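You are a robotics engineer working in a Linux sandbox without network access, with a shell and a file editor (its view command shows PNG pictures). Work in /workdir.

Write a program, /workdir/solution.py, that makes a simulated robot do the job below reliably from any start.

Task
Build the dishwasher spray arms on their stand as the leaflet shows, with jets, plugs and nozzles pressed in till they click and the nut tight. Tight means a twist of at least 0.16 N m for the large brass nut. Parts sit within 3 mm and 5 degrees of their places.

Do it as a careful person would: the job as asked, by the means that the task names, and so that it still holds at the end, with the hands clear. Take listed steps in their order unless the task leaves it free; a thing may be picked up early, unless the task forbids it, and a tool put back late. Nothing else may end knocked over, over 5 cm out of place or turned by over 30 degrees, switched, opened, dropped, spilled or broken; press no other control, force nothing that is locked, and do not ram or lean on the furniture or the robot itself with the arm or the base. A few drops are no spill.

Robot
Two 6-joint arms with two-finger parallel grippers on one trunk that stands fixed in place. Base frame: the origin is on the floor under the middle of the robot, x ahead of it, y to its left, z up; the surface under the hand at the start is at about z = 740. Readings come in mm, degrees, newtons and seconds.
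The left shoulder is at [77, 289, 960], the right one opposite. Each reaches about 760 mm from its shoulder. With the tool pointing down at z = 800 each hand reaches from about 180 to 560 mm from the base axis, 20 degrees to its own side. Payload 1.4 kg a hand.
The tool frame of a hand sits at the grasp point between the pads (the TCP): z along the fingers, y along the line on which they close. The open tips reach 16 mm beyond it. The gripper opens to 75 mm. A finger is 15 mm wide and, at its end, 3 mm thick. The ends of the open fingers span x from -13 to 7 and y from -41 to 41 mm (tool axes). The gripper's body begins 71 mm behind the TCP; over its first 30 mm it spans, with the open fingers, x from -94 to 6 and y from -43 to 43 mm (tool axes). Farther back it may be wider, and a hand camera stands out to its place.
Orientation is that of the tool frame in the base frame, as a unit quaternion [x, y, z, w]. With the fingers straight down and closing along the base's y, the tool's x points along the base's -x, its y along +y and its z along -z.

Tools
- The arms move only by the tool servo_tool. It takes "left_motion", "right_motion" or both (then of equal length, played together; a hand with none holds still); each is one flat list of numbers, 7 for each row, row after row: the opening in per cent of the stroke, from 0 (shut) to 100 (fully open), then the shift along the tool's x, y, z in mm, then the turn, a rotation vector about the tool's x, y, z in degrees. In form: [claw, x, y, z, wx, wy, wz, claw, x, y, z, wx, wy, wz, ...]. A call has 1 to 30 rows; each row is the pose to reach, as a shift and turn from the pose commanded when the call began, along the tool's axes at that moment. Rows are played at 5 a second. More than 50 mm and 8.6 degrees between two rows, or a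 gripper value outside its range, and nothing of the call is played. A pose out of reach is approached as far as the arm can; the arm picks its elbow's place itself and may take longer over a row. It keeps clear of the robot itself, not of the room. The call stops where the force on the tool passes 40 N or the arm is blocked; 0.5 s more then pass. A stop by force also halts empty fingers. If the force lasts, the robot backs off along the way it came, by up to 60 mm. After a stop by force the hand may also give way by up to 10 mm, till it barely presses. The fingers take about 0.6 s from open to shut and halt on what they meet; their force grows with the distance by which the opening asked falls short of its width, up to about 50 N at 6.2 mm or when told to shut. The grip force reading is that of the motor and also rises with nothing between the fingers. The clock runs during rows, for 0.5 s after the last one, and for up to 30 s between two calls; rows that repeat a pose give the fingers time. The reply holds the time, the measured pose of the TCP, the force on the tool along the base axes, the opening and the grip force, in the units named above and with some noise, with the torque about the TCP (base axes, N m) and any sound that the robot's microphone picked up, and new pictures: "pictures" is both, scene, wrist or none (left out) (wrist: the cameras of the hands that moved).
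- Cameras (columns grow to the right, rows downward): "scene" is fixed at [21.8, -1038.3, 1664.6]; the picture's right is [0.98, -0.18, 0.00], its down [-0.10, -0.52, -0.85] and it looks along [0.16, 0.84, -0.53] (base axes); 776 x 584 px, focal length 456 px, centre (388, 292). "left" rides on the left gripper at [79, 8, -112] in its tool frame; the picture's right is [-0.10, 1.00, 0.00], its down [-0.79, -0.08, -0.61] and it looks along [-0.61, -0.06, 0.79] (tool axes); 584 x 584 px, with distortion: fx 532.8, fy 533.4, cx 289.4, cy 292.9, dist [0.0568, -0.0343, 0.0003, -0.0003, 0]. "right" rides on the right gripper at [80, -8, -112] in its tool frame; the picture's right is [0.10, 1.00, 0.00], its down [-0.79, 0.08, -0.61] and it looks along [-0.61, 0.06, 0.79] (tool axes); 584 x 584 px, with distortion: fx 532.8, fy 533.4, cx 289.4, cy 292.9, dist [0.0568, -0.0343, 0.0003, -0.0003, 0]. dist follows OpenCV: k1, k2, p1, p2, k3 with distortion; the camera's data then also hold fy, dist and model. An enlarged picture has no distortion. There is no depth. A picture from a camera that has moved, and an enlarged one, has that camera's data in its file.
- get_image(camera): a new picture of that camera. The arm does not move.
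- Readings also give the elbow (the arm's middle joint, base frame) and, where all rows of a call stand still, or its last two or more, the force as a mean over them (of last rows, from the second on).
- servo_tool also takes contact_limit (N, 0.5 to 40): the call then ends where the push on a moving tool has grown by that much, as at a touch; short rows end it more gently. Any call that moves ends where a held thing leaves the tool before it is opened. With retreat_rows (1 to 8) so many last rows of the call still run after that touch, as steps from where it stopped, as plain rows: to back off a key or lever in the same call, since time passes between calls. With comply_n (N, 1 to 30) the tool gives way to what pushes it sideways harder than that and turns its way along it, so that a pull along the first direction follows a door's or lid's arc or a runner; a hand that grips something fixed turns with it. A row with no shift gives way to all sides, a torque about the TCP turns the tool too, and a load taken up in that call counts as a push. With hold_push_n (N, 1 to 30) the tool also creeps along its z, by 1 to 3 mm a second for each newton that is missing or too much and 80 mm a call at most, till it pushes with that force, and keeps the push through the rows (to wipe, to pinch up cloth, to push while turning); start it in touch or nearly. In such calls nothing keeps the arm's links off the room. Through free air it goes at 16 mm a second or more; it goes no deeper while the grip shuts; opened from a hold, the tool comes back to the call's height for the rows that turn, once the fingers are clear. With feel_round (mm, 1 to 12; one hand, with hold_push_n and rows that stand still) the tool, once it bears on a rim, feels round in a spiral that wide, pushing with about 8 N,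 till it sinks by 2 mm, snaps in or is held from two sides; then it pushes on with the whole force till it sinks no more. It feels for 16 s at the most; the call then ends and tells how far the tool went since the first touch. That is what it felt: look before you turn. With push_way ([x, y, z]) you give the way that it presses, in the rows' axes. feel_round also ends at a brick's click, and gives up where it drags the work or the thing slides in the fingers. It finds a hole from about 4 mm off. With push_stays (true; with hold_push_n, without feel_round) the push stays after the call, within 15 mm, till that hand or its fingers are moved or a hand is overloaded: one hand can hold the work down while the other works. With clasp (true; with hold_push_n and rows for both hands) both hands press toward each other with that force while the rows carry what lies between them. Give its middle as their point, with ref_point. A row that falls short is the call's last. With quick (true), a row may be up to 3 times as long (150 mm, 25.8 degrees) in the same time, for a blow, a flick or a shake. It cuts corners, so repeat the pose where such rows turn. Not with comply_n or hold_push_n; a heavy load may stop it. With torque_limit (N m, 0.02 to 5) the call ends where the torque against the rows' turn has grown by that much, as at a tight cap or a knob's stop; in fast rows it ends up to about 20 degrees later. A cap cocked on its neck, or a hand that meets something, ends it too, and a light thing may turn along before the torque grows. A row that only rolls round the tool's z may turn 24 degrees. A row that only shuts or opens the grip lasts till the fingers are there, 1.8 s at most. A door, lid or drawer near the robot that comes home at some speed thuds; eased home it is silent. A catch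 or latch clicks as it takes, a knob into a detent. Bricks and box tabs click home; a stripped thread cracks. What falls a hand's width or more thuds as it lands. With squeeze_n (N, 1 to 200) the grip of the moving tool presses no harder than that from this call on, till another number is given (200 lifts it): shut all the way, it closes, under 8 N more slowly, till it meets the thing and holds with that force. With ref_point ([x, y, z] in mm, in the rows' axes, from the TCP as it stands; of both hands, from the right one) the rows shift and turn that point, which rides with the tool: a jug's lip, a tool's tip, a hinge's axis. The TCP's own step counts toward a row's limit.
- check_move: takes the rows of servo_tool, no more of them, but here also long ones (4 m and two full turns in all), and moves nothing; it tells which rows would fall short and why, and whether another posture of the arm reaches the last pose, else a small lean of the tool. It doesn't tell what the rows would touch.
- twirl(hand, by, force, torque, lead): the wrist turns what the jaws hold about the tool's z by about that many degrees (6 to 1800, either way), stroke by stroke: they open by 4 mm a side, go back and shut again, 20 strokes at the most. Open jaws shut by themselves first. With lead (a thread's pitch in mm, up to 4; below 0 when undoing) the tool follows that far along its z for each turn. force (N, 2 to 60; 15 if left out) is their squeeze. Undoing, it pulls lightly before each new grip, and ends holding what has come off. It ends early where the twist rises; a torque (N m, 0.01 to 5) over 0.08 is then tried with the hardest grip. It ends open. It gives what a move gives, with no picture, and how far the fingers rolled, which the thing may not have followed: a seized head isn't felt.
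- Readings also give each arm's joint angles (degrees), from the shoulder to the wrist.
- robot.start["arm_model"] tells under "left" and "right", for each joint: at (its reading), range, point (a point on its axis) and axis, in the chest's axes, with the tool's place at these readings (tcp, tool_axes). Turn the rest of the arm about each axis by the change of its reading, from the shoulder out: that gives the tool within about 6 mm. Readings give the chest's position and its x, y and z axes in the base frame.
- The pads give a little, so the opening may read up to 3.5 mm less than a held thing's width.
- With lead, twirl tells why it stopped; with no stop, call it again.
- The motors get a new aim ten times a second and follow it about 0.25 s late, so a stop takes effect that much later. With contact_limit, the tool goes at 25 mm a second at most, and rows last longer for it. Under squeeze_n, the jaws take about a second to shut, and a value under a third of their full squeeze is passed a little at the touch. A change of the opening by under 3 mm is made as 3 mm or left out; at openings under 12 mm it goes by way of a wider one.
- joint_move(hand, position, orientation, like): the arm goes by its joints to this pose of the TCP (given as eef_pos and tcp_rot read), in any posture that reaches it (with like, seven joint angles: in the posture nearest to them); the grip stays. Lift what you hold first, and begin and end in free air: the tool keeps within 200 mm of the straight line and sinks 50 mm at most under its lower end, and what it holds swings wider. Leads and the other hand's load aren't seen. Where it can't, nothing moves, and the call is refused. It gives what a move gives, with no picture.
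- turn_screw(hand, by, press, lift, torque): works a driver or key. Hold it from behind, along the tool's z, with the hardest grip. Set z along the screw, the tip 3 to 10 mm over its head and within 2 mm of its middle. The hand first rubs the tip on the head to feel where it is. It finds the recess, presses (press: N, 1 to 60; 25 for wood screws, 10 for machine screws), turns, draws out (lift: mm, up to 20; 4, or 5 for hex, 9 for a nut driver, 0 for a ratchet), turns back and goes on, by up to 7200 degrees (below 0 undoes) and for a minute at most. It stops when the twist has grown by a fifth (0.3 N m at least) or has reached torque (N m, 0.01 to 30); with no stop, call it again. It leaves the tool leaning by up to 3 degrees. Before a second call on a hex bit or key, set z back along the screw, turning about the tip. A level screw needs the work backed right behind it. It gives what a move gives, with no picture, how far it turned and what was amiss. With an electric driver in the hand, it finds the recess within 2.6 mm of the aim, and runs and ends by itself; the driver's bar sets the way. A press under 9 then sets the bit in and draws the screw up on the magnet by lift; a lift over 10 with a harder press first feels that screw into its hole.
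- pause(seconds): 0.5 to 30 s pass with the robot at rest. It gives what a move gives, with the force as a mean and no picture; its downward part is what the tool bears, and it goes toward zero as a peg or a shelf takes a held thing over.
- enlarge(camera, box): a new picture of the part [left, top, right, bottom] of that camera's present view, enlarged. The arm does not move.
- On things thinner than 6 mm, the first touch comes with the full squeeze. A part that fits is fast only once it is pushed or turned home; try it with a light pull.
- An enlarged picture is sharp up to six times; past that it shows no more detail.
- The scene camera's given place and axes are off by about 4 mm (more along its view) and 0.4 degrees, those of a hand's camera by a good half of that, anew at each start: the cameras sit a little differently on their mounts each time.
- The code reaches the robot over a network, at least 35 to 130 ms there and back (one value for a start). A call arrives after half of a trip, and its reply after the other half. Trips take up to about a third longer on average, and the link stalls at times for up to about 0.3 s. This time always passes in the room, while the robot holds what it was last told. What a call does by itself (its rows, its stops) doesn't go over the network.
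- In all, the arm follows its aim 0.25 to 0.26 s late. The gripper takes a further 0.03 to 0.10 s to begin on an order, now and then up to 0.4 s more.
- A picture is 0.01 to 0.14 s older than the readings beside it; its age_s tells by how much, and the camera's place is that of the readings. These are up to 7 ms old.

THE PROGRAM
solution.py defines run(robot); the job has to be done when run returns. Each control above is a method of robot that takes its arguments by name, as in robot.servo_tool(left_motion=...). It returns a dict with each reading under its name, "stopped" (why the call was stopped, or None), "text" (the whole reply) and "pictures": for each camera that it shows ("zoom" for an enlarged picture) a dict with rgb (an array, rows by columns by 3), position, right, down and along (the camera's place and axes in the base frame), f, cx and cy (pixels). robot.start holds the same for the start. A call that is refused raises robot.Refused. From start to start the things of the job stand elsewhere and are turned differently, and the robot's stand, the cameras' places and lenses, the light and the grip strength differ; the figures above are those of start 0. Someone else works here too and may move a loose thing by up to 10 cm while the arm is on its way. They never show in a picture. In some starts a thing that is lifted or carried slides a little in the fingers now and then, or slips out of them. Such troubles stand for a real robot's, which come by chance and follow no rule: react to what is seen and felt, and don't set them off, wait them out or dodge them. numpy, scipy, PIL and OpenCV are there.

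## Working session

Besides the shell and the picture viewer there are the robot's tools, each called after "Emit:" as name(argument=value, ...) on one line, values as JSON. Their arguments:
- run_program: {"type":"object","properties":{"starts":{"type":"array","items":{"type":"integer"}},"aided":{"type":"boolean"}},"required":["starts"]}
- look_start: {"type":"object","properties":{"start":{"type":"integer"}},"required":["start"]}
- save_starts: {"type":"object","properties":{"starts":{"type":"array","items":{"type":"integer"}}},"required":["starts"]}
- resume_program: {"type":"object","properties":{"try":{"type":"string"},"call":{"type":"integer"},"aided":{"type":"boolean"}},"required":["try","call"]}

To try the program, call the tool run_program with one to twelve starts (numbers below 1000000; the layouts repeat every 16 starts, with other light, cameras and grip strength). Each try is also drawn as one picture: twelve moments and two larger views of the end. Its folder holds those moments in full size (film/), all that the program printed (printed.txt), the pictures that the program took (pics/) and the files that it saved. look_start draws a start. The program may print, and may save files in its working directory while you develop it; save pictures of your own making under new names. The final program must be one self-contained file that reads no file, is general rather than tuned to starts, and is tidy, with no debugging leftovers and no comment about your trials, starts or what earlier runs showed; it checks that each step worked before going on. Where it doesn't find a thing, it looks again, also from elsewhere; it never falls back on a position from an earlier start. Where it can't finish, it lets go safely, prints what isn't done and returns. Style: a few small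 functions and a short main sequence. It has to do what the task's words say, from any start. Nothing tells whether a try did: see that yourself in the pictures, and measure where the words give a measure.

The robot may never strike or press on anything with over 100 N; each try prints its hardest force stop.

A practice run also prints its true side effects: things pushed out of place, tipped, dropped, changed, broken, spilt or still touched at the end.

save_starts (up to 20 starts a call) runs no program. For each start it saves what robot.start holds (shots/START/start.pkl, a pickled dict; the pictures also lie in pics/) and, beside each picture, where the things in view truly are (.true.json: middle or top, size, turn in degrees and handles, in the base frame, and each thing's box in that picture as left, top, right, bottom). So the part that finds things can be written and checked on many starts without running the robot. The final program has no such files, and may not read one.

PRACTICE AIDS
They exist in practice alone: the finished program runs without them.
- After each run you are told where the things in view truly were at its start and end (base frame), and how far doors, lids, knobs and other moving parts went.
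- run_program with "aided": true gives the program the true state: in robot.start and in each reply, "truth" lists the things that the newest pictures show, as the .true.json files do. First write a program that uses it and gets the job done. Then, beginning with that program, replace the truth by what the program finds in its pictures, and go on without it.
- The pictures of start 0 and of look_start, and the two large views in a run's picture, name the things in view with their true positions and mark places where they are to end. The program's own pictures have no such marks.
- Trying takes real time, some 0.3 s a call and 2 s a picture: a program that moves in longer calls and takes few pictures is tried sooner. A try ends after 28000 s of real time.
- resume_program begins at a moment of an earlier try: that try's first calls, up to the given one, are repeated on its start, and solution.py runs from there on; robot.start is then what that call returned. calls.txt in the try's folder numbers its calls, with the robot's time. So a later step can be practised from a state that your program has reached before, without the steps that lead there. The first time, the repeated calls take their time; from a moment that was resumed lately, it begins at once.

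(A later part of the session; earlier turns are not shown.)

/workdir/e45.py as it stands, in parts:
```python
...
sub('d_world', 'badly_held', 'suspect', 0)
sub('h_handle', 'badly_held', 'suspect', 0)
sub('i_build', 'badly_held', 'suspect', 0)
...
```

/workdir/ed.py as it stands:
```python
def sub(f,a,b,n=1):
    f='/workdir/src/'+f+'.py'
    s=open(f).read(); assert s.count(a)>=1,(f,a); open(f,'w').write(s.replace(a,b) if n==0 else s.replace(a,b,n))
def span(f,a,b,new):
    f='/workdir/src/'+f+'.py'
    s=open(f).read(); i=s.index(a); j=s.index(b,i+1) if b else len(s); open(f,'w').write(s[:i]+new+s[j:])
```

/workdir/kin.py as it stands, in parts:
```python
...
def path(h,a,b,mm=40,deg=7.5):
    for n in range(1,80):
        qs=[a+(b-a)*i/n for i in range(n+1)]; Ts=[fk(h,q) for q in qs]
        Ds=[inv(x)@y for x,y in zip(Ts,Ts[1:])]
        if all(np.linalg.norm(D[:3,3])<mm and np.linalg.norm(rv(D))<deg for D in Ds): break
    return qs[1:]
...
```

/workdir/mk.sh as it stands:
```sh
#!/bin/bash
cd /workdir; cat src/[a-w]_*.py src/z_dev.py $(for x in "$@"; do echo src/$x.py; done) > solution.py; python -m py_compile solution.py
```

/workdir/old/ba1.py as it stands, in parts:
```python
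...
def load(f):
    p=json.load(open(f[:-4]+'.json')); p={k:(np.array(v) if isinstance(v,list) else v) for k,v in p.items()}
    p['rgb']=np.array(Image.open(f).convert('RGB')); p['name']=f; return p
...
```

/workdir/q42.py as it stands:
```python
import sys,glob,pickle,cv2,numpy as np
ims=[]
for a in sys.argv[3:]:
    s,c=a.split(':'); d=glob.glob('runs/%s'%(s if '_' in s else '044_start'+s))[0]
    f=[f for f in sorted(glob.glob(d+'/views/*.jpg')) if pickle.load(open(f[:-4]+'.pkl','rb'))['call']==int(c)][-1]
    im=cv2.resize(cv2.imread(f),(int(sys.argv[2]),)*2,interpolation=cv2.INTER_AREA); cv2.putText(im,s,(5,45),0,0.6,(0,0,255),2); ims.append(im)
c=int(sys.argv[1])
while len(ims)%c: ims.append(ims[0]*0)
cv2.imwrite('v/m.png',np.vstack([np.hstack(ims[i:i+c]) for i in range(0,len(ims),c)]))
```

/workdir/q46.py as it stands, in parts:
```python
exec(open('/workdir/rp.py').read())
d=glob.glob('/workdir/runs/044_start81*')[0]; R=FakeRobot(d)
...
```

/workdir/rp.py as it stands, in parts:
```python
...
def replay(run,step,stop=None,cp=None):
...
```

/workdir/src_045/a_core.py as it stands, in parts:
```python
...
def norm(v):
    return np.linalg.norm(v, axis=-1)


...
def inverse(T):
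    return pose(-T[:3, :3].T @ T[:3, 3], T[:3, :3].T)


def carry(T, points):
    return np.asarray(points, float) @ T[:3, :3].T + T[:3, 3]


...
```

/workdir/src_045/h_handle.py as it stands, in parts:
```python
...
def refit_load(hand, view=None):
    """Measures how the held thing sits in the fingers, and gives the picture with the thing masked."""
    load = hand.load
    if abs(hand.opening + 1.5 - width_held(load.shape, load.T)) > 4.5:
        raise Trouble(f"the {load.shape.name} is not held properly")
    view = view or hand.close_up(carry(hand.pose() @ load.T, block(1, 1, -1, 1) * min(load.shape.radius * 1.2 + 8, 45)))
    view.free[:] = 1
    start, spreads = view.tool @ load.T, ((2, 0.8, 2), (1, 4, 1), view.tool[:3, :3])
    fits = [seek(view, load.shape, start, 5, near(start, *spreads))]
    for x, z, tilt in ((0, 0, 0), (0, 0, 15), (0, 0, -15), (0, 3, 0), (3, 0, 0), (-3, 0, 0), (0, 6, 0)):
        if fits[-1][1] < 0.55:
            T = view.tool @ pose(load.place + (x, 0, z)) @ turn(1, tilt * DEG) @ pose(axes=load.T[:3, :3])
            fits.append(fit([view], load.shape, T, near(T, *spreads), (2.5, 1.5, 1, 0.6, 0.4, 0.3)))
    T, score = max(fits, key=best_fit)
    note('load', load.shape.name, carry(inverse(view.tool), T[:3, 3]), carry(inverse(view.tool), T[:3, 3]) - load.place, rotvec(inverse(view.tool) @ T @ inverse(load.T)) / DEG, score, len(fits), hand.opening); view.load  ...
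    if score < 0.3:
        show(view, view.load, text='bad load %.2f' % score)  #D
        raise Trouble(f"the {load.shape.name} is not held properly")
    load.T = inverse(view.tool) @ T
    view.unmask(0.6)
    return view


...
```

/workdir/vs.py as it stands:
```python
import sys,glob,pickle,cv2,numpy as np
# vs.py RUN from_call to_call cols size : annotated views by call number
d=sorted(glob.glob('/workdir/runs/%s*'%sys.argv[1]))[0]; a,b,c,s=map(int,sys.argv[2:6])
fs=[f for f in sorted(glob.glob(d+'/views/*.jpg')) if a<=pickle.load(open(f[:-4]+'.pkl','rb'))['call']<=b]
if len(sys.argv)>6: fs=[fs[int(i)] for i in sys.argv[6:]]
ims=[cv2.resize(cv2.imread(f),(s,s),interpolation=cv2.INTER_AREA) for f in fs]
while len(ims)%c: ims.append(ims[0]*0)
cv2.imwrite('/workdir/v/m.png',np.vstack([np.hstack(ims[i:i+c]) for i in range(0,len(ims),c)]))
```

View /workdir/runs/045_start99/film.png

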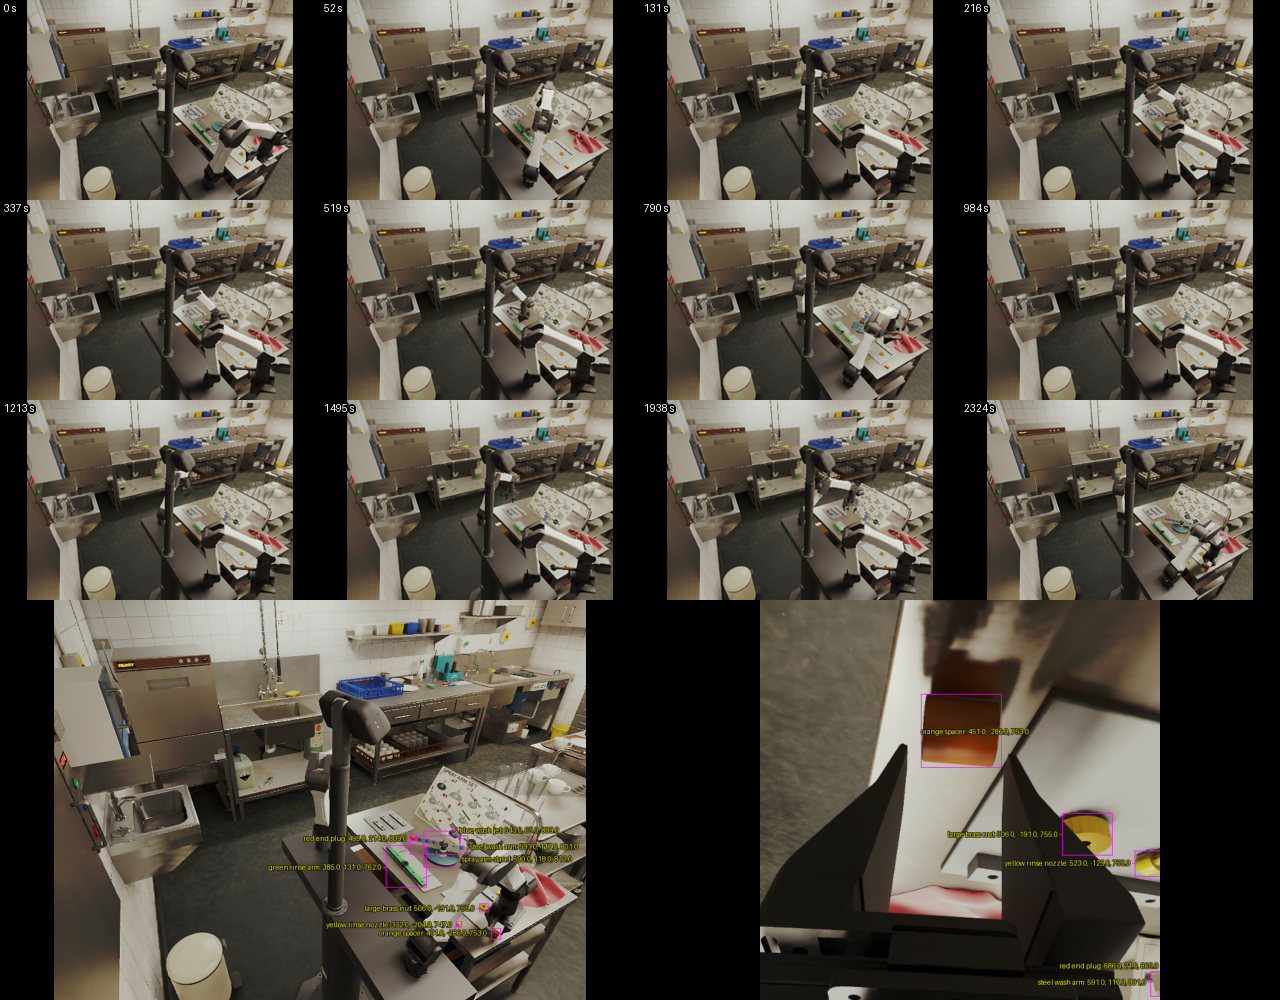

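```bash
cd /workdir && python vs.py 045_start99 70 74 3 420 && cp v/m.png v/m1.png && python q42.py 1 420 045_start99:124 && python - <<'EOF'
import cv2,numpy as np,glob,pickle,os
a=cv2.imread('v/m1.png'); b=cv2.imread('v/m.png')
d='runs/045_start99'
L=pickle.load(open(d+'/log.pkl','rb'))
for i in range(120,127): print(i+1,L[i][0],L[i][2].get('time_s'),L[i][2].get('left_eef_pos'),L[i][2].get('heard'), len(L[i][1].get('left_motion',[]))//7)
for f in sorted(glob.glob(d+'/views/*.pkl')):
    p=pickle.load(open(f,'rb'))
    if p['tag']=='sweep' and p['call']<80: print(os.path.basename(f),p['call'],p['eye'].round())
w=max(a.shape[1],b.shape[1]); pad=lambda x:np.pad(x,((0,0),(0,w-x.shape[1]),(0,0)))
cv2.imwrite('v/m.png',np.vstack([pad(a),pad(b)]))
EOF
```

```text
121 enlarge None None None 0
122 servo_tool 220.9 [569.2, 136.8, 896.7] None 6
123 servo_tool 226.2 [565.3, 551.9, 806.8] None 23
124 enlarge None None None 0
125 servo_tool 230.9 [464.1, 114.4, 950.7] thud 17
126 get_image None None None 0
127 servo_tool 235.1 [482.0, 372.9, 809.2] None 12
001.pkl 32 [ 317.  -93. 1017.]
005.pkl 37 [ 284.  -24. 1102.]
009.pkl 43 [ 317. -201. 1103.]
010.pkl 46 [ 397. -379. 1100.]
011.pkl 48 [ 428. -237. 1018.]
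012.pkl 50 [ 388. -120. 1019.]
017.pkl 58 [ 317.   95. 1018.]
019.pkl 61 [ 284.   25. 1101.]
020.pkl 63 [ 319.  202. 1101.]
022.pkl 66 [ 399.  380. 1102.]
026.pkl 71 [ 430.  235. 1019.]
031.pkl 77 [ 389.  119. 1019.]
```

View /workdir/v/m.png

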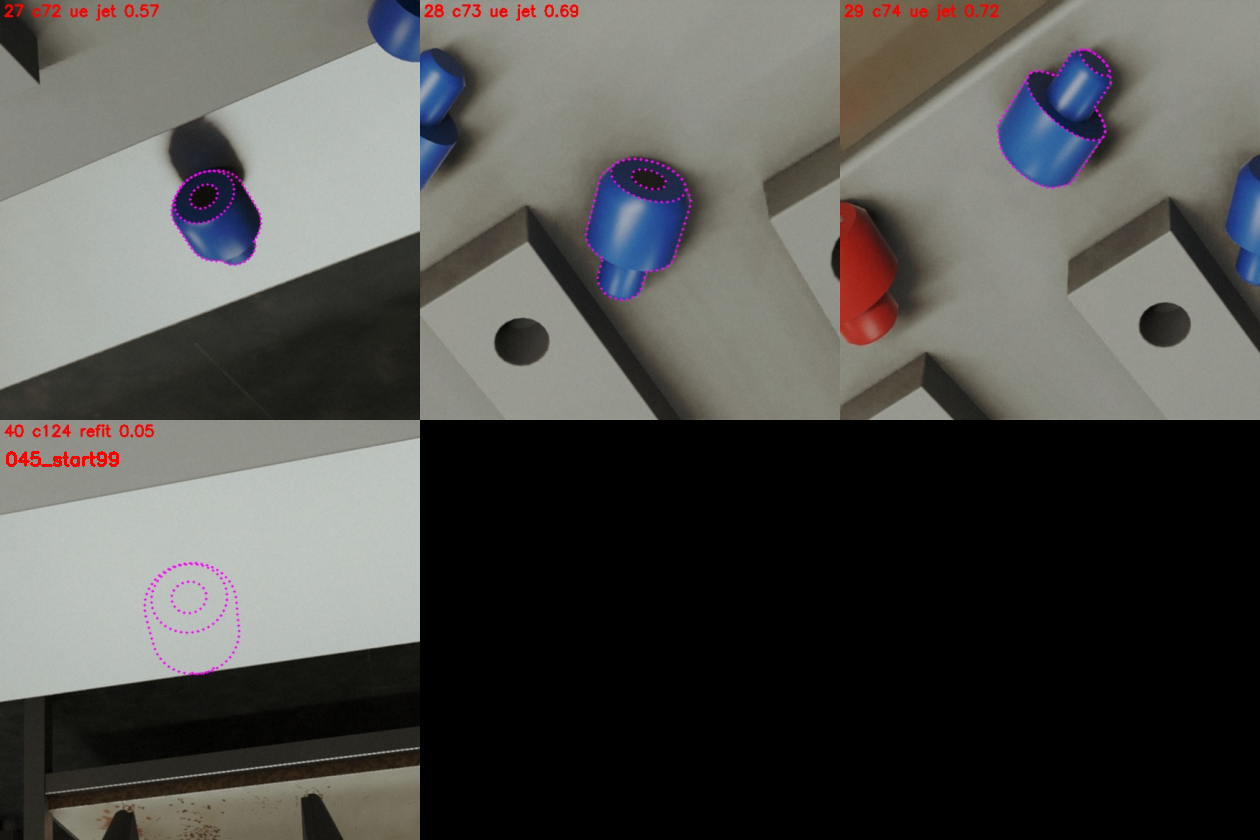

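```bash
cd /workdir && awk -F'[][ ]' '$2>=979 && $2<=1075' runs/045_start97/notes.txt | cut -c1-170; python vs.py 045_start97 988 1012 4 390
```

```text
[979 3590s] seated [-0.68  0.74 -1.83] [0.01 0.   1.  ] 0.66
[979 3590s] TRUTH
[979 3590s] CHECKPOINT 21 call 979
[979 3590s] ===== 21 the nut cpu 279
[979 3590s] direct brass nut [ 564.81 -448.    747.65] 1.37 right
[981 3595s] refit brass nut [ 563.22 -451.    746.19] [-1.6  -3.   -1.45] [-0.52 -0.03 -2.05] 0.62
[985 3598s] placed right 0.52 [ 0.14 -0.03  0.43]
[986 3600s] gripped right 0.52 30.4 [ 0.62 -0.11  0.82]
[988 3603s] load brass nut [ 2.85  0.25 12.88] [-0.3   0.25  1.35] [-0.33 -0.28  0.09] 0.71 1 30.4
[988 3603s] setting right 0.27
[988 3603s] held 50.28 [0.85 0.25 1.38]
[990 3608s] load brass nut [ 3.73  0.06 12.12] [ 0.89 -0.19 -0.76] [ 0.24 -0.87 -0.21] 0.67 6 28.6
[990 3608s] setting right 0.44
[990 3608s] held 49.4 [1.73 0.06 0.62]
[992 3614s] load brass nut [ 3.24  0.18 12.93] [-0.49  0.12  0.81] [ 0.04 -0.25  0.1 ] 0.61 5 28.6
[992 3614s] spindle [595.8   58.33 737.96] [-1.21 -0.19 -2.09] 0.75 load [ 16.95 -26.39 163.77] [-0.08 -0.15]
[994 3619s] load brass nut [ 1.4   0.94 17.03] [-1.84  0.76  4.1 ] [-0.54  1.62  0.57] 0.54 8 28.6
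[994 3619s] spindle [596.06  58.83 738.06] [-0.95  0.3  -1.99] 0.74 load [  4.03   2.22 162.33] [ 1.76 -0.12]
[996 3623s] load brass nut [-0.81 -0.07 20.91] [-2.21 -1.01  3.89] [ 1.4  -1.57 -1.45] 0.51 8 28.6
[996 3623s] spindle [596.26  58.99 738.29] [-0.74  0.47 -1.76] 0.78 load [  5.61   1.75 155.05] [0.24 1.29]
[1001 3629s] nut over 1.19 [  1.32   0.83 159.73]
[1003 3632s] load brass nut [-1.91  0.57 24.89] [-1.09  0.64  3.98] [-0.15  5.68  0.18] 0.54 8 28.6
[1003 3632s] nut down [  3.51   2.75 148.21]
[1004 3635s] TEXT heard: thud
[1005 3637s] CHECKPOINT 22 call 1005
[1005 3637s] ===== 22 tightening the nut cpu 284
[1005 3637s] stroke left 40.0 85
[1008 3646s] nut [596.58  58.48 884.12] 8.3 0.22 0.61 []
[1008 3646s] TROUBLE the nut is not on the spindle 
[1010 3650s] find stand 0.35 [ 0.81  0.03 -0.03]
[1010 3651s] angle green rinse arm -36.68 [-2.31  0.29  0.42] 0.66
[1010 3651s] colours [0.46 1.   0.74 1.  ] [1.   0.46 1.   0.74]
[1010 3654s] angle steel wash arm 144.23 [-2.24  0.59 -0.04] 0.72
[1010 3654s] colours [1.   1.   1.   0.7  0.85 0.7  0.37 1.  ] [0.7  0.85 0.7  1.   1.   1.   1.   0.37]
[1010 3654s] stroke left 40.0 85
[1012 3659s] nut [614.46  51.66 880.45] 9.33 0.23 0.17 []
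[1012 3659s] TROUBLE the nut is not on the spindle 
[1014 3663s] find stand 0.37 [-0.64 -0.05 -0.03]
[1014 3665s] angle green rinse arm -36.67 [-1.99  0.23  0.34] 0.65
[1014 3665s] colours [0.55 1.   0.81 1.  ] [1.   0.55 1.   0.81]
[1014 3667s] angle steel wash arm 144.24 [-1.86  0.57 -0.12] 0.72
[1014 3668s] colours [1.   1.   1.   0.69 0.87 0.66 0.35 1.  ] [0.69 0.87 0.66 1.   1.   1.   1.   0.35]
[1017 3678s] identify brass nut [542.01  35.4  761.37] [0.01 0.   1.  ] 0.46
[1017 3679s] direct brass nut [541.71  35.31 761.66] 1.06 left
[1019 3685s] refit brass nut [540.37  35.99 762.69] [-1.34  0.68  1.03] [-0.23  1.26 -0.79] 0.38
[1019 3685s] TROUBLE the brass nut is not where it was 
[1022 3692s] find stand 0.38 [-0.08  0.33  0.01]
[1022 3694s] angle green rinse arm -36.6 [-1.82  0.16  0.33] 0.65
[1022 3695s] colours [0.65 1.   0.92 1.  ] [1.   0.65 1.   0.92]
[1022 3698s] angle steel wash arm 144.29 [-1.58  0.49 -0.22] 0.71
[1022 3698s] colours [1.   1.   1.   0.67 0.85 0.66 0.38 1.  ] [0.67 0.85 0.66 1.   1.   1.   1.   0.38]
[1025 3709s] identify brass nut [555.92  37.75 751.78] [0.97 0.13 0.21] 0.41
[1033 3732s] identify brass nut [543.98  38.22 761.05] [-0.    0.01 -1.  ] 0.49
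[1033 3733s] anchor brass nut [543.66  33.49 761.74] 0.7 [-0.09 -3.46 -0.  ] 0.75
[1033 3733s] direct brass nut [543.66  33.49 761.74] inf None
[1033 3736s] detour [543.66  33.49 761.74] 1.65 0.53 right [ 400.77 -132.27  770.47]
[1035 3743s] refit brass nut [543.77  35.38 763.25] [0.11 1.9  1.52] [-1.34  0.62  2.38] 0.76
[1039 3747s] placed right 0.09 [-0.12  0.16  0.01]
[1040 3750s] gripped right 0.09 30.4 [-0.03  0.24  0.23]
[1042 3755s] load brass nut [ 1.81  0.11 11.62] [-0.34  0.11  0.07] [-0.33 -0.83  0.02] 0.78 1 30.4
[1049 3775s] identify brass nut [ 395.28 -124.93  766.33] [-0.51  0.86  0.03] 0.74
[1049 3776s] direct brass nut [ 394.96 -124.01  762.69] 0.92 right
[1052 3785s] refit brass nut [ 395.27 -122.43  763.74] [0.31 1.58 1.05] [ 0.03 -2.39 -0.09] 0.72
[1056 3790s] placed right 0.79 [-1.57 -1.02 -0.67]
[1057 3791s] gripped right 0.79 29.9 [-1.68 -1.19 -0.58]
[1059 3795s] load brass nut [ 1.67  0.19 12.  ] [-0.48  0.19  0.99] [-0.06 -0.11  0.16] 0.77 1 29.6
[1059 3795s] setting right 0.06
[1059 3795s] held 54.89 [-0.33  0.19  0.5 ]
[1061 3799s] load brass nut [ 1.57  0.31 12.16] [-0.11  0.11  0.16] [ 0.06 -0.02  0.01] 0.72 1 28.9
[1061 3800s] setting right 0.06
[1061 3800s] held 54.88 [-0.43  0.31  0.66]
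[1063 3808s] load brass nut [ 1.71  0.52 12.  ] [ 0.14  0.21 -0.16] [0.02 0.41 0.07] 0.71 1 28.9
[1063 3808s] spindle [596.18  59.84 737.83] [-0.91  1.01 -2.22] 0.74 load [ 15.15 -26.72 162.69] [0.69 0.37]
[1065 3812s] load brass nut [ 1.49  0.61 12.28] [-0.21  0.09  0.28] [ 0.01 -0.32  0.09] 0.72 1 28.9
[1065 3812s] spindle [596.18  59.03 739.32] [-0.91  0.2  -0.72] 0.76 load [  0.24   1.24 161.56] [-0.03 -0.2 ]
[1069 3817s] load brass nut [ 1.29  0.63 12.64] [-0.2   0.03  0.36] [ 0.05 -0.14  0.08] 0.71 1 28.9
[1069 3817s] spindle [596.08  58.88 738.  ] [-1.01  0.05 -2.05] 0.73 load [  1.42   1.07 157.48] [-0.67  0.45]
[1072 3820s] nut over 0.25 [  0.56   0.39 156.34]
[1074 3824s] load brass nut [ 1.61  0.56 12.13] [ 0.32 -0.08 -0.51] [ 0.12  0.09 -0.05] 0.68 1 28.9
[1074 3824s] nut down [ -0.5   -0.36 148.02]
```

View /workdir/v/m.png

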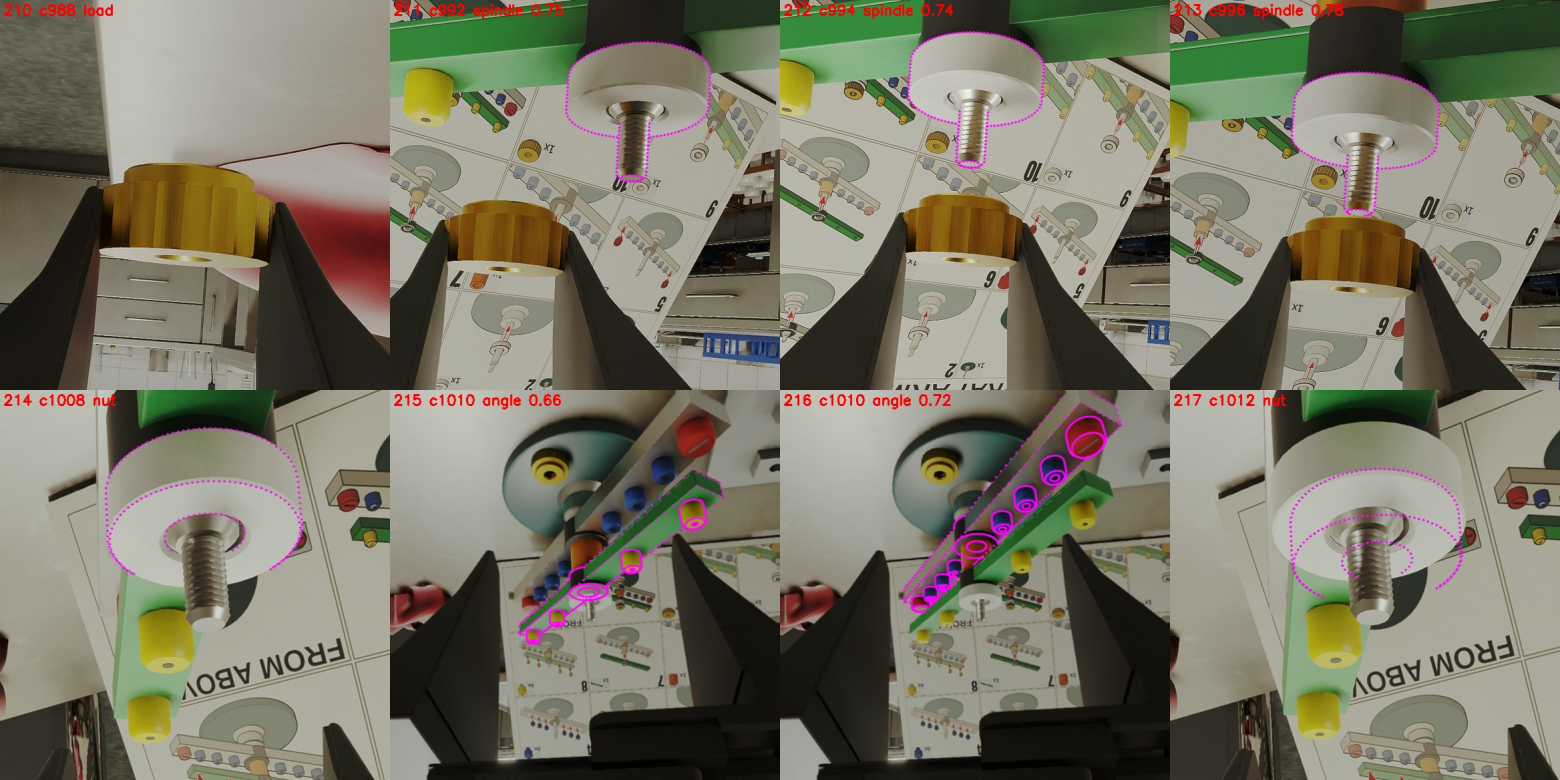

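```bash
cd /workdir && cat > q47.py <<'EOF'
import re,glob,numpy as np,collections
rows=[]
for f in sorted(glob.glob('runs/04[345]_*/notes.txt')):
    for l in open(f):
        m=re.match(r'\[(\d+) \d+s\] load ([a-z ]+) \[([^]]*)\] \[([^]]*)\] \[([^]]*)\] ([\d.]+) (\d+) ([\d.]+)',l)
        if m: rows.append((f[5:-10],int(m[1]),m[2],*[np.array(m[i].split(),float) for i in (3,4,5)],float(m[6]),int(m[7]),float(m[8])))
by=collections.defaultdict(list)
for r in rows: by[r[2]].append(r)
for k,R in by.items():
    s=np.array([r[6] for r in R]); n=np.array([r[7] for r in R]); d=np.array([np.linalg.norm(r[4]) for r in R])
    print(k,len(R),'score',np.percentile(s,[1,10,50]).round(2),'multi',(n>1).sum(),'shift',np.percentile(d,[50,90,99]).round(2))
for r in rows:
    if r[7]>1 and np.linalg.norm(r[4])>2.2: print(r[0][1:3],r[0][9:],r[1],r[2][-6:],r[3],r[4],r[5].round(),r[6],r[7],r[8])
EOF
python q47.py; sed -n 95,195p src/c_fit.py
```

```text
yellow nozzle 987 score [0.55 0.7  0.79] multi 15 shift [0.14 0.77 2.12]
white ring 117 score [0.55 0.58 0.7 ] multi 5 shift [0.5  2.55 6.87]
steel wash arm 50 score [0.62 0.66 0.73] multi 0 shift [0.33 1.1  2.59]
blue jet 943 score [0.52 0.63 0.75] multi 20 shift [0.15 0.91 2.68]
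red plug 269 score [0.55 0.65 0.75] multi 5 shift [0.13 0.56 1.27]
orange spacer 58 score [0.5  0.57 0.63] multi 6 shift [0.4  1.22 2.04]
green rinse arm 44 score [0.39 0.61 0.66] multi 3 shift [0.85 2.39 7.51]
brass nut 138 score [0.54 0.66 0.74] multi 6 shift [0.15 1.09 4.58]
44 80 544 nozzle [ 0.72  4.07 13.2 ] [-1.69  0.07  1.73] [  0. -19.  -0.] 0.51 8 18.8
44 80 720 nozzle [-4.47 -0.24 16.29] [-4.14 -0.24  2.71] [-1. -0. -1.] 0.53 8 12.5
44 81 760 ss nut [ 5.76 -0.   15.23] [ 4.72 -0.3   0.39] [-0. -5.  0.] 0.69 2 28.7
44 82 536 se arm [-0.27  0.16 12.08] [-5.21  0.16  3.65] [ 8. -0. -9.] 0.65 7 33.5
44 82 785 e ring [ 1.37  0.58 16.65] [-1.97  0.58  3.29] [ 0. -0. -0.] 0.54 8 32.1
44 83 87 e ring [ 0.88 -0.59 17.23] [-2.01 -0.59  4.81] [ 0. -1. -0.] 0.55 5 33.3
44 84 340 ue jet [-1.26 -5.03 15.32] [-2.93 -0.53  3.48] [ 1. -1.  1.] 0.49 8 19.8
45 92 922 nozzle [ 0.74  4.81 15.08] [-1.32  0.81  2.72] [-1.  1. -0.] 0.52 8 19.2
45 94 235 ue jet [-2.52  4.71 12.33] [-4.73  0.21  0.04] [-0.  0. -0.] 0.23 8 21.6
45 94 527 d plug [ 1.3  -0.11 10.  ] [ 2.87 -0.11 -4.29] [-0.  0. -0.] 0.37 8 20.6
45 97 208 ue jet [-0.62 -4.84 12.05] [-2.68 -0.34  0.11] [ 2. -0. -2.] 0.36 8 20.8
45 97 994 ss nut [ 1.4   0.94 17.03] [-1.84  0.76  4.1 ] [-1.  2.  1.] 0.54 8 28.6
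45 97 996 ss nut [-0.81 -0.07 20.91] [-2.21 -1.01  3.89] [ 1. -2. -1.] 0.51 8 28.6
45 97 1003 ss nut [-1.91  0.57 24.89] [-1.09  0.64  3.98] [-0.  6.  0.] 0.54 8 28.6
45 98 520 se arm [-0.27  0.45 14.74] [-5.28  0.45  6.49] [-1.  0. -2.] 0.41 8 34.2
45 98 522 se arm [ 4.18  0.63 12.49] [ 4.45  0.18 -2.24] [-0.  1. -0.] 0.38 8 34.2
45 99 86 e ring [-1.36 -0.32 20.12] [-4.3  -0.32  7.32] [-0. -1.  0.] 0.55 8 32.8
    gate = np.where((kinds == "hole")[:, None], slope.sum(2) > 0, 1.0)
    if colour:
        match = np.pad(tint(strip, colour), ((0, 0), (2, 2)), "edge")
        gate = np.where((kinds == "outline")[:, None], np.clip(match[:, :-8] - match[:, 8:], least, 1), gate)
    peak = (strength[:, 1:-1] >= strength[:, :-2]) & (strength[:, 1:-1] > strength[:, 2:])
    clear = (gate * strength / (strength + 25))[:, 1:-1] * peak * (free[:, :-6] & free[:, 6:])
    index = np.argmax(clear * np.exp(-0.7 * (offsets[3:-3] / reach) ** 2), axis=1)
    rows = np.arange(len(index))
    a, b, c = (strength[rows, index + k] for k in range(3))
    shift = offsets[3:-3][index] + step * np.clip(0.5 * (c - a) / np.maximum(2 * b - a - c, 1e-6), -0.5, 0.5)
    return shift, np.where(free[:, 12] & free[:, 18], clear[rows, index], np.nan)


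def clearness(view, shape, T, reach):
    """How clearly there are edges within this reach of where a pose puts them."""
    points, normals, kinds = edge_points(view, shape, T)
    if len(points) < 8:
        return 0
    _, clear = find_edges(view, view.pixels(carry(T, points)), normals, kinds, shape.colour, reach * view.scale(T[:3, 3]), 0)
    return np.nansum(clear) / (np.isfinite(clear).sum() + 30)


def fit(views, shape, T, prior, reaches=(3, 2, 1, 0.6, 0.4)):
    """Moves a pose till the thing's edges lie on those of the pictures.

    `prior` gives further errors for a pose. Returns the pose and the share of the edges that were found.
    """
    score = 0
    for reach in reaches:
        found = []
        for view in views:
            points, normals, kinds = edge_points(view, shape, T)
            if len(points) < 8:
                return T, 0.0
            pixels, scale = view.pixels(carry(T, points)), view.scale(T[:3, 3])
            shift, clear = find_edges(view, pixels, normals, kinds, shape.colour, max(reach * scale, 2),
                                      0.6 if reach < 1 else 0.25 if reach < 2 else 0)
            use = clear > 0.15
            noise = np.hypot(0.2 * reach * scale, 0.5)
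            found.append((view, points[use], normals[use] / noise, (pixels + normals * shift[:, None])[use],
                          clear[use], np.isfinite(clear).sum()))

        def misses(T):
            return np.concatenate([np.sum((view.pixels(carry(T, points)) - pixels) * normals, 1)
                                   for view, points, normals, pixels, _, _ in found])

        clear = np.concatenate([f[4] for f in found])
        if len(clear) < 8:
            return T, 0.0
        for robust in (0.2, 1, 1):
            weights = np.sqrt(clear / (1 + robust * misses(T) ** 2))
            errors = np.array([np.r_[misses(S) * weights, prior(S)] for S in [T] + [T @ nudge for nudge in NUDGES]])
            J = (errors[1:] - errors[0]).T / 1e-3
            T = T @ twist(-np.linalg.solve(J.T @ J + np.diag([0.01] * 3 + [1] * 3), J.T @ errors[0]))
        score = np.sum(np.minimum(clear * 2.5, 1) * np.exp(-0.25 * misses(T) ** 2)) / max(sum(f[5] for f in found), 25)
    return T, score


def seek(view, shape, T, reach, prior):
    """Like fit, but first tries all shifts across the line of sight, up to this reach."""
    points, normals, _ = edge_points(view, shape, T)
    if len(points) < 8:
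        return T, 0.0
    step, steps = reach / 24, np.arange(-24, 25)
    axes = frame(view.eye, T[:3, 3] - view.eye)[:3, :2]
    shifts = np.dstack(np.meshgrid(steps, steps)).reshape(-1, 2) * step @ axes.T
    pixels = view.pixels(carry(T, points) + shifts[:, None])
    blur = max(step * view.scale(T[:3, 3]) * 0.8, 1)
    image = cv2.GaussianBlur(view.smooth, (0, 0), blur) * blur / 3
    across, down = (sample(cv2.Sobel(image, -1, *order), pixels) for order in ((1, 0), (0, 1)))
    a, b = normals[:, :1], normals[:, 1:]
    strength = np.maximum(norm(across * a + down * b) - norm(down * a - across * b), 0) * sample(view.free, pixels, cv2.INTER_NEAREST)
    total = np.float32(np.mean(strength / (strength + 14), axis=1)).reshape(len(steps), -1)
    peaks = (total * (total == cv2.dilate(total, np.ones((5, 5))))).ravel()
    fits = [fit([view], shape, pose(shifts[i]) @ T, prior, (max(3 * step, 1.2), 1, 0.6, 0.4, 0.3))
            for i in np.argsort(-peaks)[:3] if peaks[i] >= 0.75 * peaks.max()]
    return max(fits, key=best_fit)


def near(T0, shift, tilt, axes=np.eye(3)):
    """A prior that keeps a pose near T0, with these spreads (mm, degrees) along the given axes."""
    def errors(T):
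        R = T[:3, :3] @ T0[:3, :3].T
        spin = np.array([R[2, 1] - R[1, 2], R[0, 2] - R[2, 0], R[1, 0] - R[0, 1]]) / 2
        return np.r_[(T[:3, 3] - T0[:3, 3]) @ axes / shift, spin @ axes / DEG / tilt]
    return errors


def colour_mask(view, colour):
    return (tint(view.smooth, colour) > 0.5) & (view.free > 0)


def recognise(view, shape, point):
    """The pose of a small part that lies about here, whichever way up, and how well it fits."""
    if not shape.colour:
        starts = [pose(point) @ turn(axis, tilt * DEG) for axis, tilt in ((0, 0), (0, 18), (0, -18), (1, 18), (1, -18))]
        T, score = max((fit([view], shape, T, near(T, (5, 5, 4), (9, 9, 9))) for T in starts), key=best_fit)
        mouth, face = (np.median(sample(view.smooth, view.pixels(carry(T, circle(*at))))) for at in ((8.05, 4.5), (13, 5)))
        return T, score * (mouth > 0.68 * face)     # an arm's hub has a wider bore than a ring
    small, free = (cv2.resize(np.float32(image), None, None, 0.25, 0.25, cv2.INTER_AREA) for image in (view.smooth, view.free))
    colour = tint(small, shape.colour) * np.clip(small.max(2) / 60 - 0.6, 0, 1) * free
```

```bash
cd /workdir && python - <<'EOF'
from ed import *
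sub('h_handle', '''    T, score = max(fits, key=best_fit)
    note('load\'''', '''    T, score = max(fits, key=lambda found: found[1] - 0.025 * norm((found[0] - start)[:3, 3]))
    if len(fits) > 1: note('cands', *['%s %.2f;' % (carry(inverse(view.tool), S[:3, 3]).round(1), s) for S, s in fits])  #D
    note('load\'''')
EOF
./mk.sh x0 x2; cat dl.py | head -20; cat > q48.py <<'EOF'
exec(open('/workdir/rp.py').read())
import sys
_n=note
def note(*a):
    if a[0] in('load','cands','spindle','nut down','nut over','TROUBLE'): _n(*a)
replay(sys.argv[1],int(sys.argv[2]),int(sys.argv[3]))
EOF
timeout 300 python q48.py 045_start97 21 997 | cut -c1-260;  timeout 300 python q48.py 045_start99 3 92 | cut -c1-260; timeout 300 python q48.py 045_start98 14 524 | cut -c1-260
```

```text
import sys,glob
for _f in [x[13:-3] for x in sorted(glob.glob('/workdir/src/?_*.py'))]:
    try: exec(compile(open('/workdir/src/%s.py'%_f).read(),'/workdir/src/%s.py'%_f,'exec'))
    except FileNotFoundError: pass
class FakeRobot: pass
def fakehands(n=0):
    r=FakeRobot(); r.start=pickle.load(open('/workdir/shots/%d/start.pkl'%(n%16),'rb'))
    return {k:Hand(r,k) for k in('left','right')}
def loadrun(d):
    H=fakehands(int(d.split('start')[1].strip('/')))
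    V=[loadview(f) for f in sorted(glob.glob(d+'/views/*.png'))]
    for v in V: v.hand=H[v.name]
    try:
        for h,(o,m) in zip(H.values(),pickle.load(open(d+'/cal.pkl','rb'))): h.offsets,h.mount=o,m
    except FileNotFoundError: pass
    return H,V
def tile(ims,c,s,out='v/m.png'):
    ims=[cv2.resize(i,(s,s),interpolation=cv2.INTER_AREA) for i in ims]
    while len(ims)%c: ims.append(ims[0]*0)
    cv2.imwrite(out,np.vstack([np.hstack(ims[i:i+c]) for i in range(0,len(ims),c)])[...,::-1])
[988] load brass nut [ 2.85  0.25 12.88] [-0.3   0.25  1.35] [-0.33 -0.28  0.09] 0.71 1 30.4
[990] cands [ 2.7  0.3 14.8] 0.47; [ 2.2  0.7 15.7] 0.48; [ 3.   0.9 17. ] 0.34; [ 1.8  0.4 12.7] 0.22; [ 1.7  0.9 16.6] 0.53; [ 3.7  0.1 12.1] 0.67;
[990] load brass nut [ 3.73  0.06 12.12] [ 0.89 -0.19 -0.76] [ 0.24 -0.87 -0.21] 0.67 6 28.6
[992] cands [-0.2 -0.2 19.8] 0.51; [ 2.7  0.6 14.8] 0.49; [ 4.2  0.5 15. ] 0.35; [ 1.8  0.3 12. ] 0.30; [ 3.2  0.2 12.9] 0.61;
[992] load brass nut [ 3.24  0.18 12.93] [-0.49  0.12  0.81] [ 0.04 -0.25  0.1 ] 0.61 5 28.6
[992] spindle [595.8   58.33 737.96] [-1.21 -0.19 -2.09] 0.75 load [ 16.95 -26.39 163.77] [-0.08 -0.15]
[994] cands [ 2.5  0.6 15.1] 0.45; [ 2.5  0.6 15.1] 0.45; [ 3.3  0.8 16.3] 0.42; [ 2.3 -0.2 11.1] 0.21; [ 1.8  0.8 16.3] 0.48; [ 3.3  0.2 12.8] 0.49; [ 2.   0.7 15.9] 0.46; [ 1.4  0.9 17. ] 0.54;
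[994] load brass nut [ 3.31  0.2  12.85] [ 0.07  0.02 -0.08] [0.05 0.16 0.15] 0.49 8 28.6
[994] spindle [596.06  58.83 738.06] [-0.95  0.3  -1.99] 0.74 load [  0.58  -0.64 163.6 ] [ 0.15 -0.24]
DIVERGED at 996 enlarge servo_tool
[86] cands [-1.2 -0.3 19.9] 0.54; [-1.2 -0.3 19.9] 0.55; [ 2.1 -0.5 15.7] 0.20; [-0.1 -0.3 16.8] 0.26; [-1.4 -0.3 20.1] 0.55; [ 6.  -1.1 11.7] 0.30; [-0.  -0.5 13.1] 0.30; [ 1.3 -0.5 20.3] 0.26;
[86] load white ring [-1.25 -0.32 19.94] [-4.19 -0.32  7.15] [-0.26 -0.8   0.33] 0.55 8 32.8
[88] cands [-1.8 -0.5 20.8] 0.55; [-1.8 -0.5 20.9] 0.55; [-1.2 -0.5 21.8] 0.22; [-1.9 -0.4 19.7] 0.27; [-1.9 -0.5 21. ] 0.54; [-0.2 -0.7 22.5] 0.25; [-4.  -0.3 18.8] 0.33; [-0.8 -0.8 23.5] 0.23;
[88] load white ring [-1.79 -0.47 20.79] [-0.54 -0.16  0.85] [-0.28 -0.08 -0.09] 0.55 8 32.2
[90] load white ring [-1.78 -0.55 20.78] [ 0.01 -0.08 -0.01] [ 0.18 -0.03 -0.18] 0.57 1 32.2
[90] spindle [591.34 117.54 740.36] [-0.35 -0.22  0.53] 0.82 load [-11.04 -28.06 153.84] [ 0.78 -0.18]
[520] cands [-0.3 -0.4  7.6] 0.22; [-0.3  0.4 14.7] 0.41; [ 3.9 -0.4  9.8] 0.11; [ 4.3 -0.1  9.7] 0.23; [5.5 0.1 9.9] 0.38; [7.9 0.1 7.9] 0.38; [-0.1  0.1 11.7] 0.19; [7.6 0.2 8.6] 0.34;
[520] load green rinse arm [5.46 0.15 9.88] [0.45 0.15 1.63] [ 1.11  0.13 -3.72] 0.38 8 34.2
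[522] cands [5.7 0.1 9.5] 0.33; [5.5 0.1 9.7] 0.32; [7.1 0.4 7.4] 0.10; [ 6.1 -0.1  9.4] 0.14; [6.3 0.1 9.1] 0.32; [ 9.4 -0.   6.6] 0.32; [ 1.2 -0.1 11.7] 0.38; [ 9.  -0.2 11.2] 0.25;
[522] load green rinse arm [5.72 0.1  9.49] [ 0.26 -0.04 -0.39] [ 0.5  -0.45 -0.35] 0.33 8 34.2
[522] spindle [580.15  -3.9  738.45] [-0.04  0.93 -1.61] 0.7 load [-23.03  19.79 160.34] [-2.    2.92]
```

```bash
cd /workdir && awk -F'[][ ]' '$2>=691 && $2<=834' runs/045_start102/notes.txt | grep -v "\] load\|TEXT heard" | cut -c1-190
```

```text
[691 2415s] CHECKPOINT 18 call 691
[691 2415s] ===== 18 nozzle 4 cpu 157
[691 2415s] holes [0.49]
[691 2415s] direct yellow nozzle [ 415.29 -284.38  747.11] inf None
[691 2417s] detour [ 415.29 -284.38  747.11] 1.67 0.27 right [323.96  12.   770.16]
[693 2427s] refit yellow nozzle [ 416.63 -284.24  748.48] [1.34 0.14 1.37] [ 1.48  0.33 -0.6 ] 0.83
[701 2439s] placed right 0.66 [-1.85  0.09 -0.38]
[702 2442s] gripped right 0.66 19.5 [-1.85  0.09 -0.38]
[710 2466s] identify yellow nozzle [321.58   6.93 757.69] [-0.01 -1.   -0.02] 0.73
[710 2467s] direct yellow nozzle [321.86   6.94 757.27] 1.2 right
[712 2475s] refit yellow nozzle [321.05   6.68 757.09] [-0.81 -0.26 -0.18] [-0.42 -0.19 -0.27] 0.9
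[721 2489s] placed right 1.52 [1.21 1.23 0.59]
[722 2492s] gripped right 1.52 13.0 [0.74 1.32 0.55]
[724 2498s] setting right 0.91
[724 2498s] held -45.05 [ 1.74  0.16 -0.84]
[726 2503s] setting right 0.91
[726 2503s] held -45.04 [ 1.74  0.16 -0.85]
[728 2521s] measure [-5.72 -6.52 18.3 ] [-7.75 -0.3 ] [ 0.24  0.61 -0.91] 80.0 0.7
[728 2521s] landing 10.58 18.64
[731 2541s] measure [1.14 0.2  4.49] [-7.85  0.28] [ 0.37  0.25 -0.86] 79.9 0.7
[731 2541s] landing 0.5 5.02
[736 2559s] measure [0.01 0.12 1.86] [-7.53  0.34] [ 0.76  0.51 -0.74] 79.8 0.65
[736 2559s] landing 0.56 2.58
[741 2577s] measure [0.5  0.02 2.4 ] [-7.06  0.39] [ 0.75  0.3  -0.62] 79.9 0.67
[741 2577s] landing 0.22 3.08
[744 2593s] descended [-0.86  0.54 -4.34] [-2.8, -7.8, 2.5]
[745 2601s] miss [6.87 0.2  0.1 ] [-5.4 -0.6] [-1.16  0.41 -5.06] 0.73
[750 2639s] miss [-2.34  0.56 -0.5 ] [-5.1  -0.18] [-0.58 -0.04 -4.56] 0.74
[754 2674s] miss [ 0.04 -0.03  0.14] [-5.57 -1.31] [-0.7  -0.17 -4.71] 0.74
[755 2716s] push 7 [-1.89  0.86 -6.11] [-0.3, -0.3, 7.3] 12.4
[756 2722s] push 13 [ -3.02   0.82 -12.99] [0.3, 0.2, 12.7] 12.4
[757 2730s] STOP stopped in row 5 (right hand): the arm was blocked (hand on something outside); the commanded pose is now the measured one
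[757 2730s] TEXT stopped in row 5 (right hand): the arm was blocked (hand on something outside); the commanded pose is now the measured one
[757 2730s] push 17 [ 0.24  0.08 -8.69] [-0.1, 0.0, 2.4] 12.4
[758 2738s] STOP stopped in row 5 (right hand): the arm was blocked (hand on something outside); the commanded pose is now the measured one
[758 2738s] TEXT stopped in row 5 (right hand): the arm was blocked (hand on something outside); the commanded pose is now the measured one
[758 2738s] push 21 [ 0.89  0.55 -9.36] [-0.2, 1.1, 2.3] 12.4
[760 2752s] miss [-0.32 -0.24 -6.38] [-7.08 -3.62] [-1.02 -2.18 -8.04] 0.73
[771 2825s] push 7 [-1.07  0.4  -4.32] [0.6, 0.0, 9.2] 12.4
[772 2834s] push 13 [-2.51  1.2  -7.76] [-0.5, -0.2, 15.6] 12.2
[773 2845s] STOP stopped in row 5 (right hand): the arm was blocked (hand on something outside); the commanded pose is now the measured one
[773 2845s] TEXT stopped in row 5 (right hand): the arm was blocked (hand on something outside); the commanded pose is now the measured one
[773 2845s] push 17 [-0.33  0.25 -2.42] [-0.8, -0.2, 2.6] 12.4
[774 2856s] STOP stopped in row 5 (right hand): the arm was blocked (hand on something outside); the commanded pose is now the measured one
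[774 2856s] TEXT stopped in row 5 (right hand): the arm was blocked (hand on something outside); the commanded pose is now the measured one
[774 2856s] push 21 [-0.94  1.23 -2.76] [0.1, 1.9, 2.5] 12.4
[776 2869s] miss [-0.22 -0.27 -6.58] [-7.02 -2.64] [-0.33 -2.03 -7.26] 0.74
[787 2936s] push 7 [-1.21  0.96 -5.25] [0.8, 1.4, 9.7] 12.2
[788 2943s] push 13 [-2.5   1.72 -8.42] [-0.5, 0.7, 16.8] 12.2
[789 2953s] STOP stopped in row 5 (right hand): the arm was blocked (hand on something outside); the commanded pose is now the measured one
[789 2953s] TEXT stopped in row 5 (right hand): the arm was blocked (hand on something outside); the commanded pose is now the measured one
[789 2953s] push 17 [-0.67  0.76 -3.75] [-0.3, 1.2, 2.5] 12.2
[790 2962s] STOP stopped in row 5 (right hand): the arm was blocked (hand on something outside); the commanded pose is now the measured one
[790 2962s] TEXT stopped in row 5 (right hand): the arm was blocked (hand on something outside); the commanded pose is now the measured one
[790 2962s] push 21 [-0.3   0.54 -3.18] [0.2, 1.9, 3.2] 12.2
[792 2974s] miss [-0.23 -0.43 -6.78] [-6.7  -1.09] [-0.61 -2.33 -7.08] 0.73
[795 3019s] measure [-6.53  1.63 -0.01] [ 0.39 -1.65] [-1.33  0.69  2.55] 81.8 0.51
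[795 3019s] TROUBLE the green rinse arm is not where it was 
[801 3095s] find stand 0.43 [ 1.18  2.04 -0.03]
[801 3097s] angle green rinse arm 66.12 [-0.18 -2.01 -0.22] 0.9
[801 3097s] colours [0.   0.   0.87] [0.87 0.   0.  ]
[801 3101s] angle steel wash arm 123.56 [-1.81 -0.87  0.44] 0.82
[801 3101s] colours [1.   1.   1.   1.   0.   0.99 0.57 0.58] [0.99 1.   0.   1.   1.   1.   0.58 0.57]
[801 3101s] holes [1.63] -15 [1.22]
[801 3101s] holes [1.63]
[801 3101s] setting right 2.18
[801 3101s] held -46.09 [3.41 0.12 1.68]
[803 3131s] measure [-1.17 -4.64 18.31] [-8.34  0.59] [-1.27 -2.49 -0.44] 66.1 0.69
[803 3131s] landing 6.6 18.83
[807 3160s] measure [ 0.2  -0.09  4.99] [-7.89  0.21] [-0.98 -2.27 -0.34] 66.1 0.69
[807 3160s] landing 0.98 5.7
[812 3185s] measure [-2.75  0.79  1.76] [-6.8  -0.28] [-0.17 -2.03 -0.23] 66.0 0.56
[812 3185s] landing 3.36 2.43
[816 3202s] measure [ 1.49 -0.19  3.33] [-7.61  0.42] [-0.66 -2.65 -0.1 ] 66.0 0.65
[816 3202s] landing 0.68 4.12
[820 3215s] measure [ 1.47 -0.24  4.37] [-8.86  0.63] [-1.   -2.82 -0.18] 66.2 0.69
[820 3215s] landing 0.5 4.77
[823 3235s] descended [ 0.17 -0.3  -4.66] [-4.1, -9.9, 2.1]
[824 3239s] miss [ 6.84 -0.04 -0.21] [-5.85 -0.92] [-0.19 -0.23 -5.44] 0.75
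[829 3262s] miss [-0.26 -0.12 -0.02] [-5.37 -0.49] [-0.19 -0.34 -4.15] 0.73
[830 3277s] push 7 [-1.75  1.65 -7.82] [0.8, 1.5, 7.1] 12.2
[831 3282s] push 13 [ -2.44   2.38 -14.85] [-0.1, 1.0, 14.2] 12.2
[834 3294s] CHECKPOINT 19 call 834
[834 3294s] ===== 19 lining up the arms cpu 240
```

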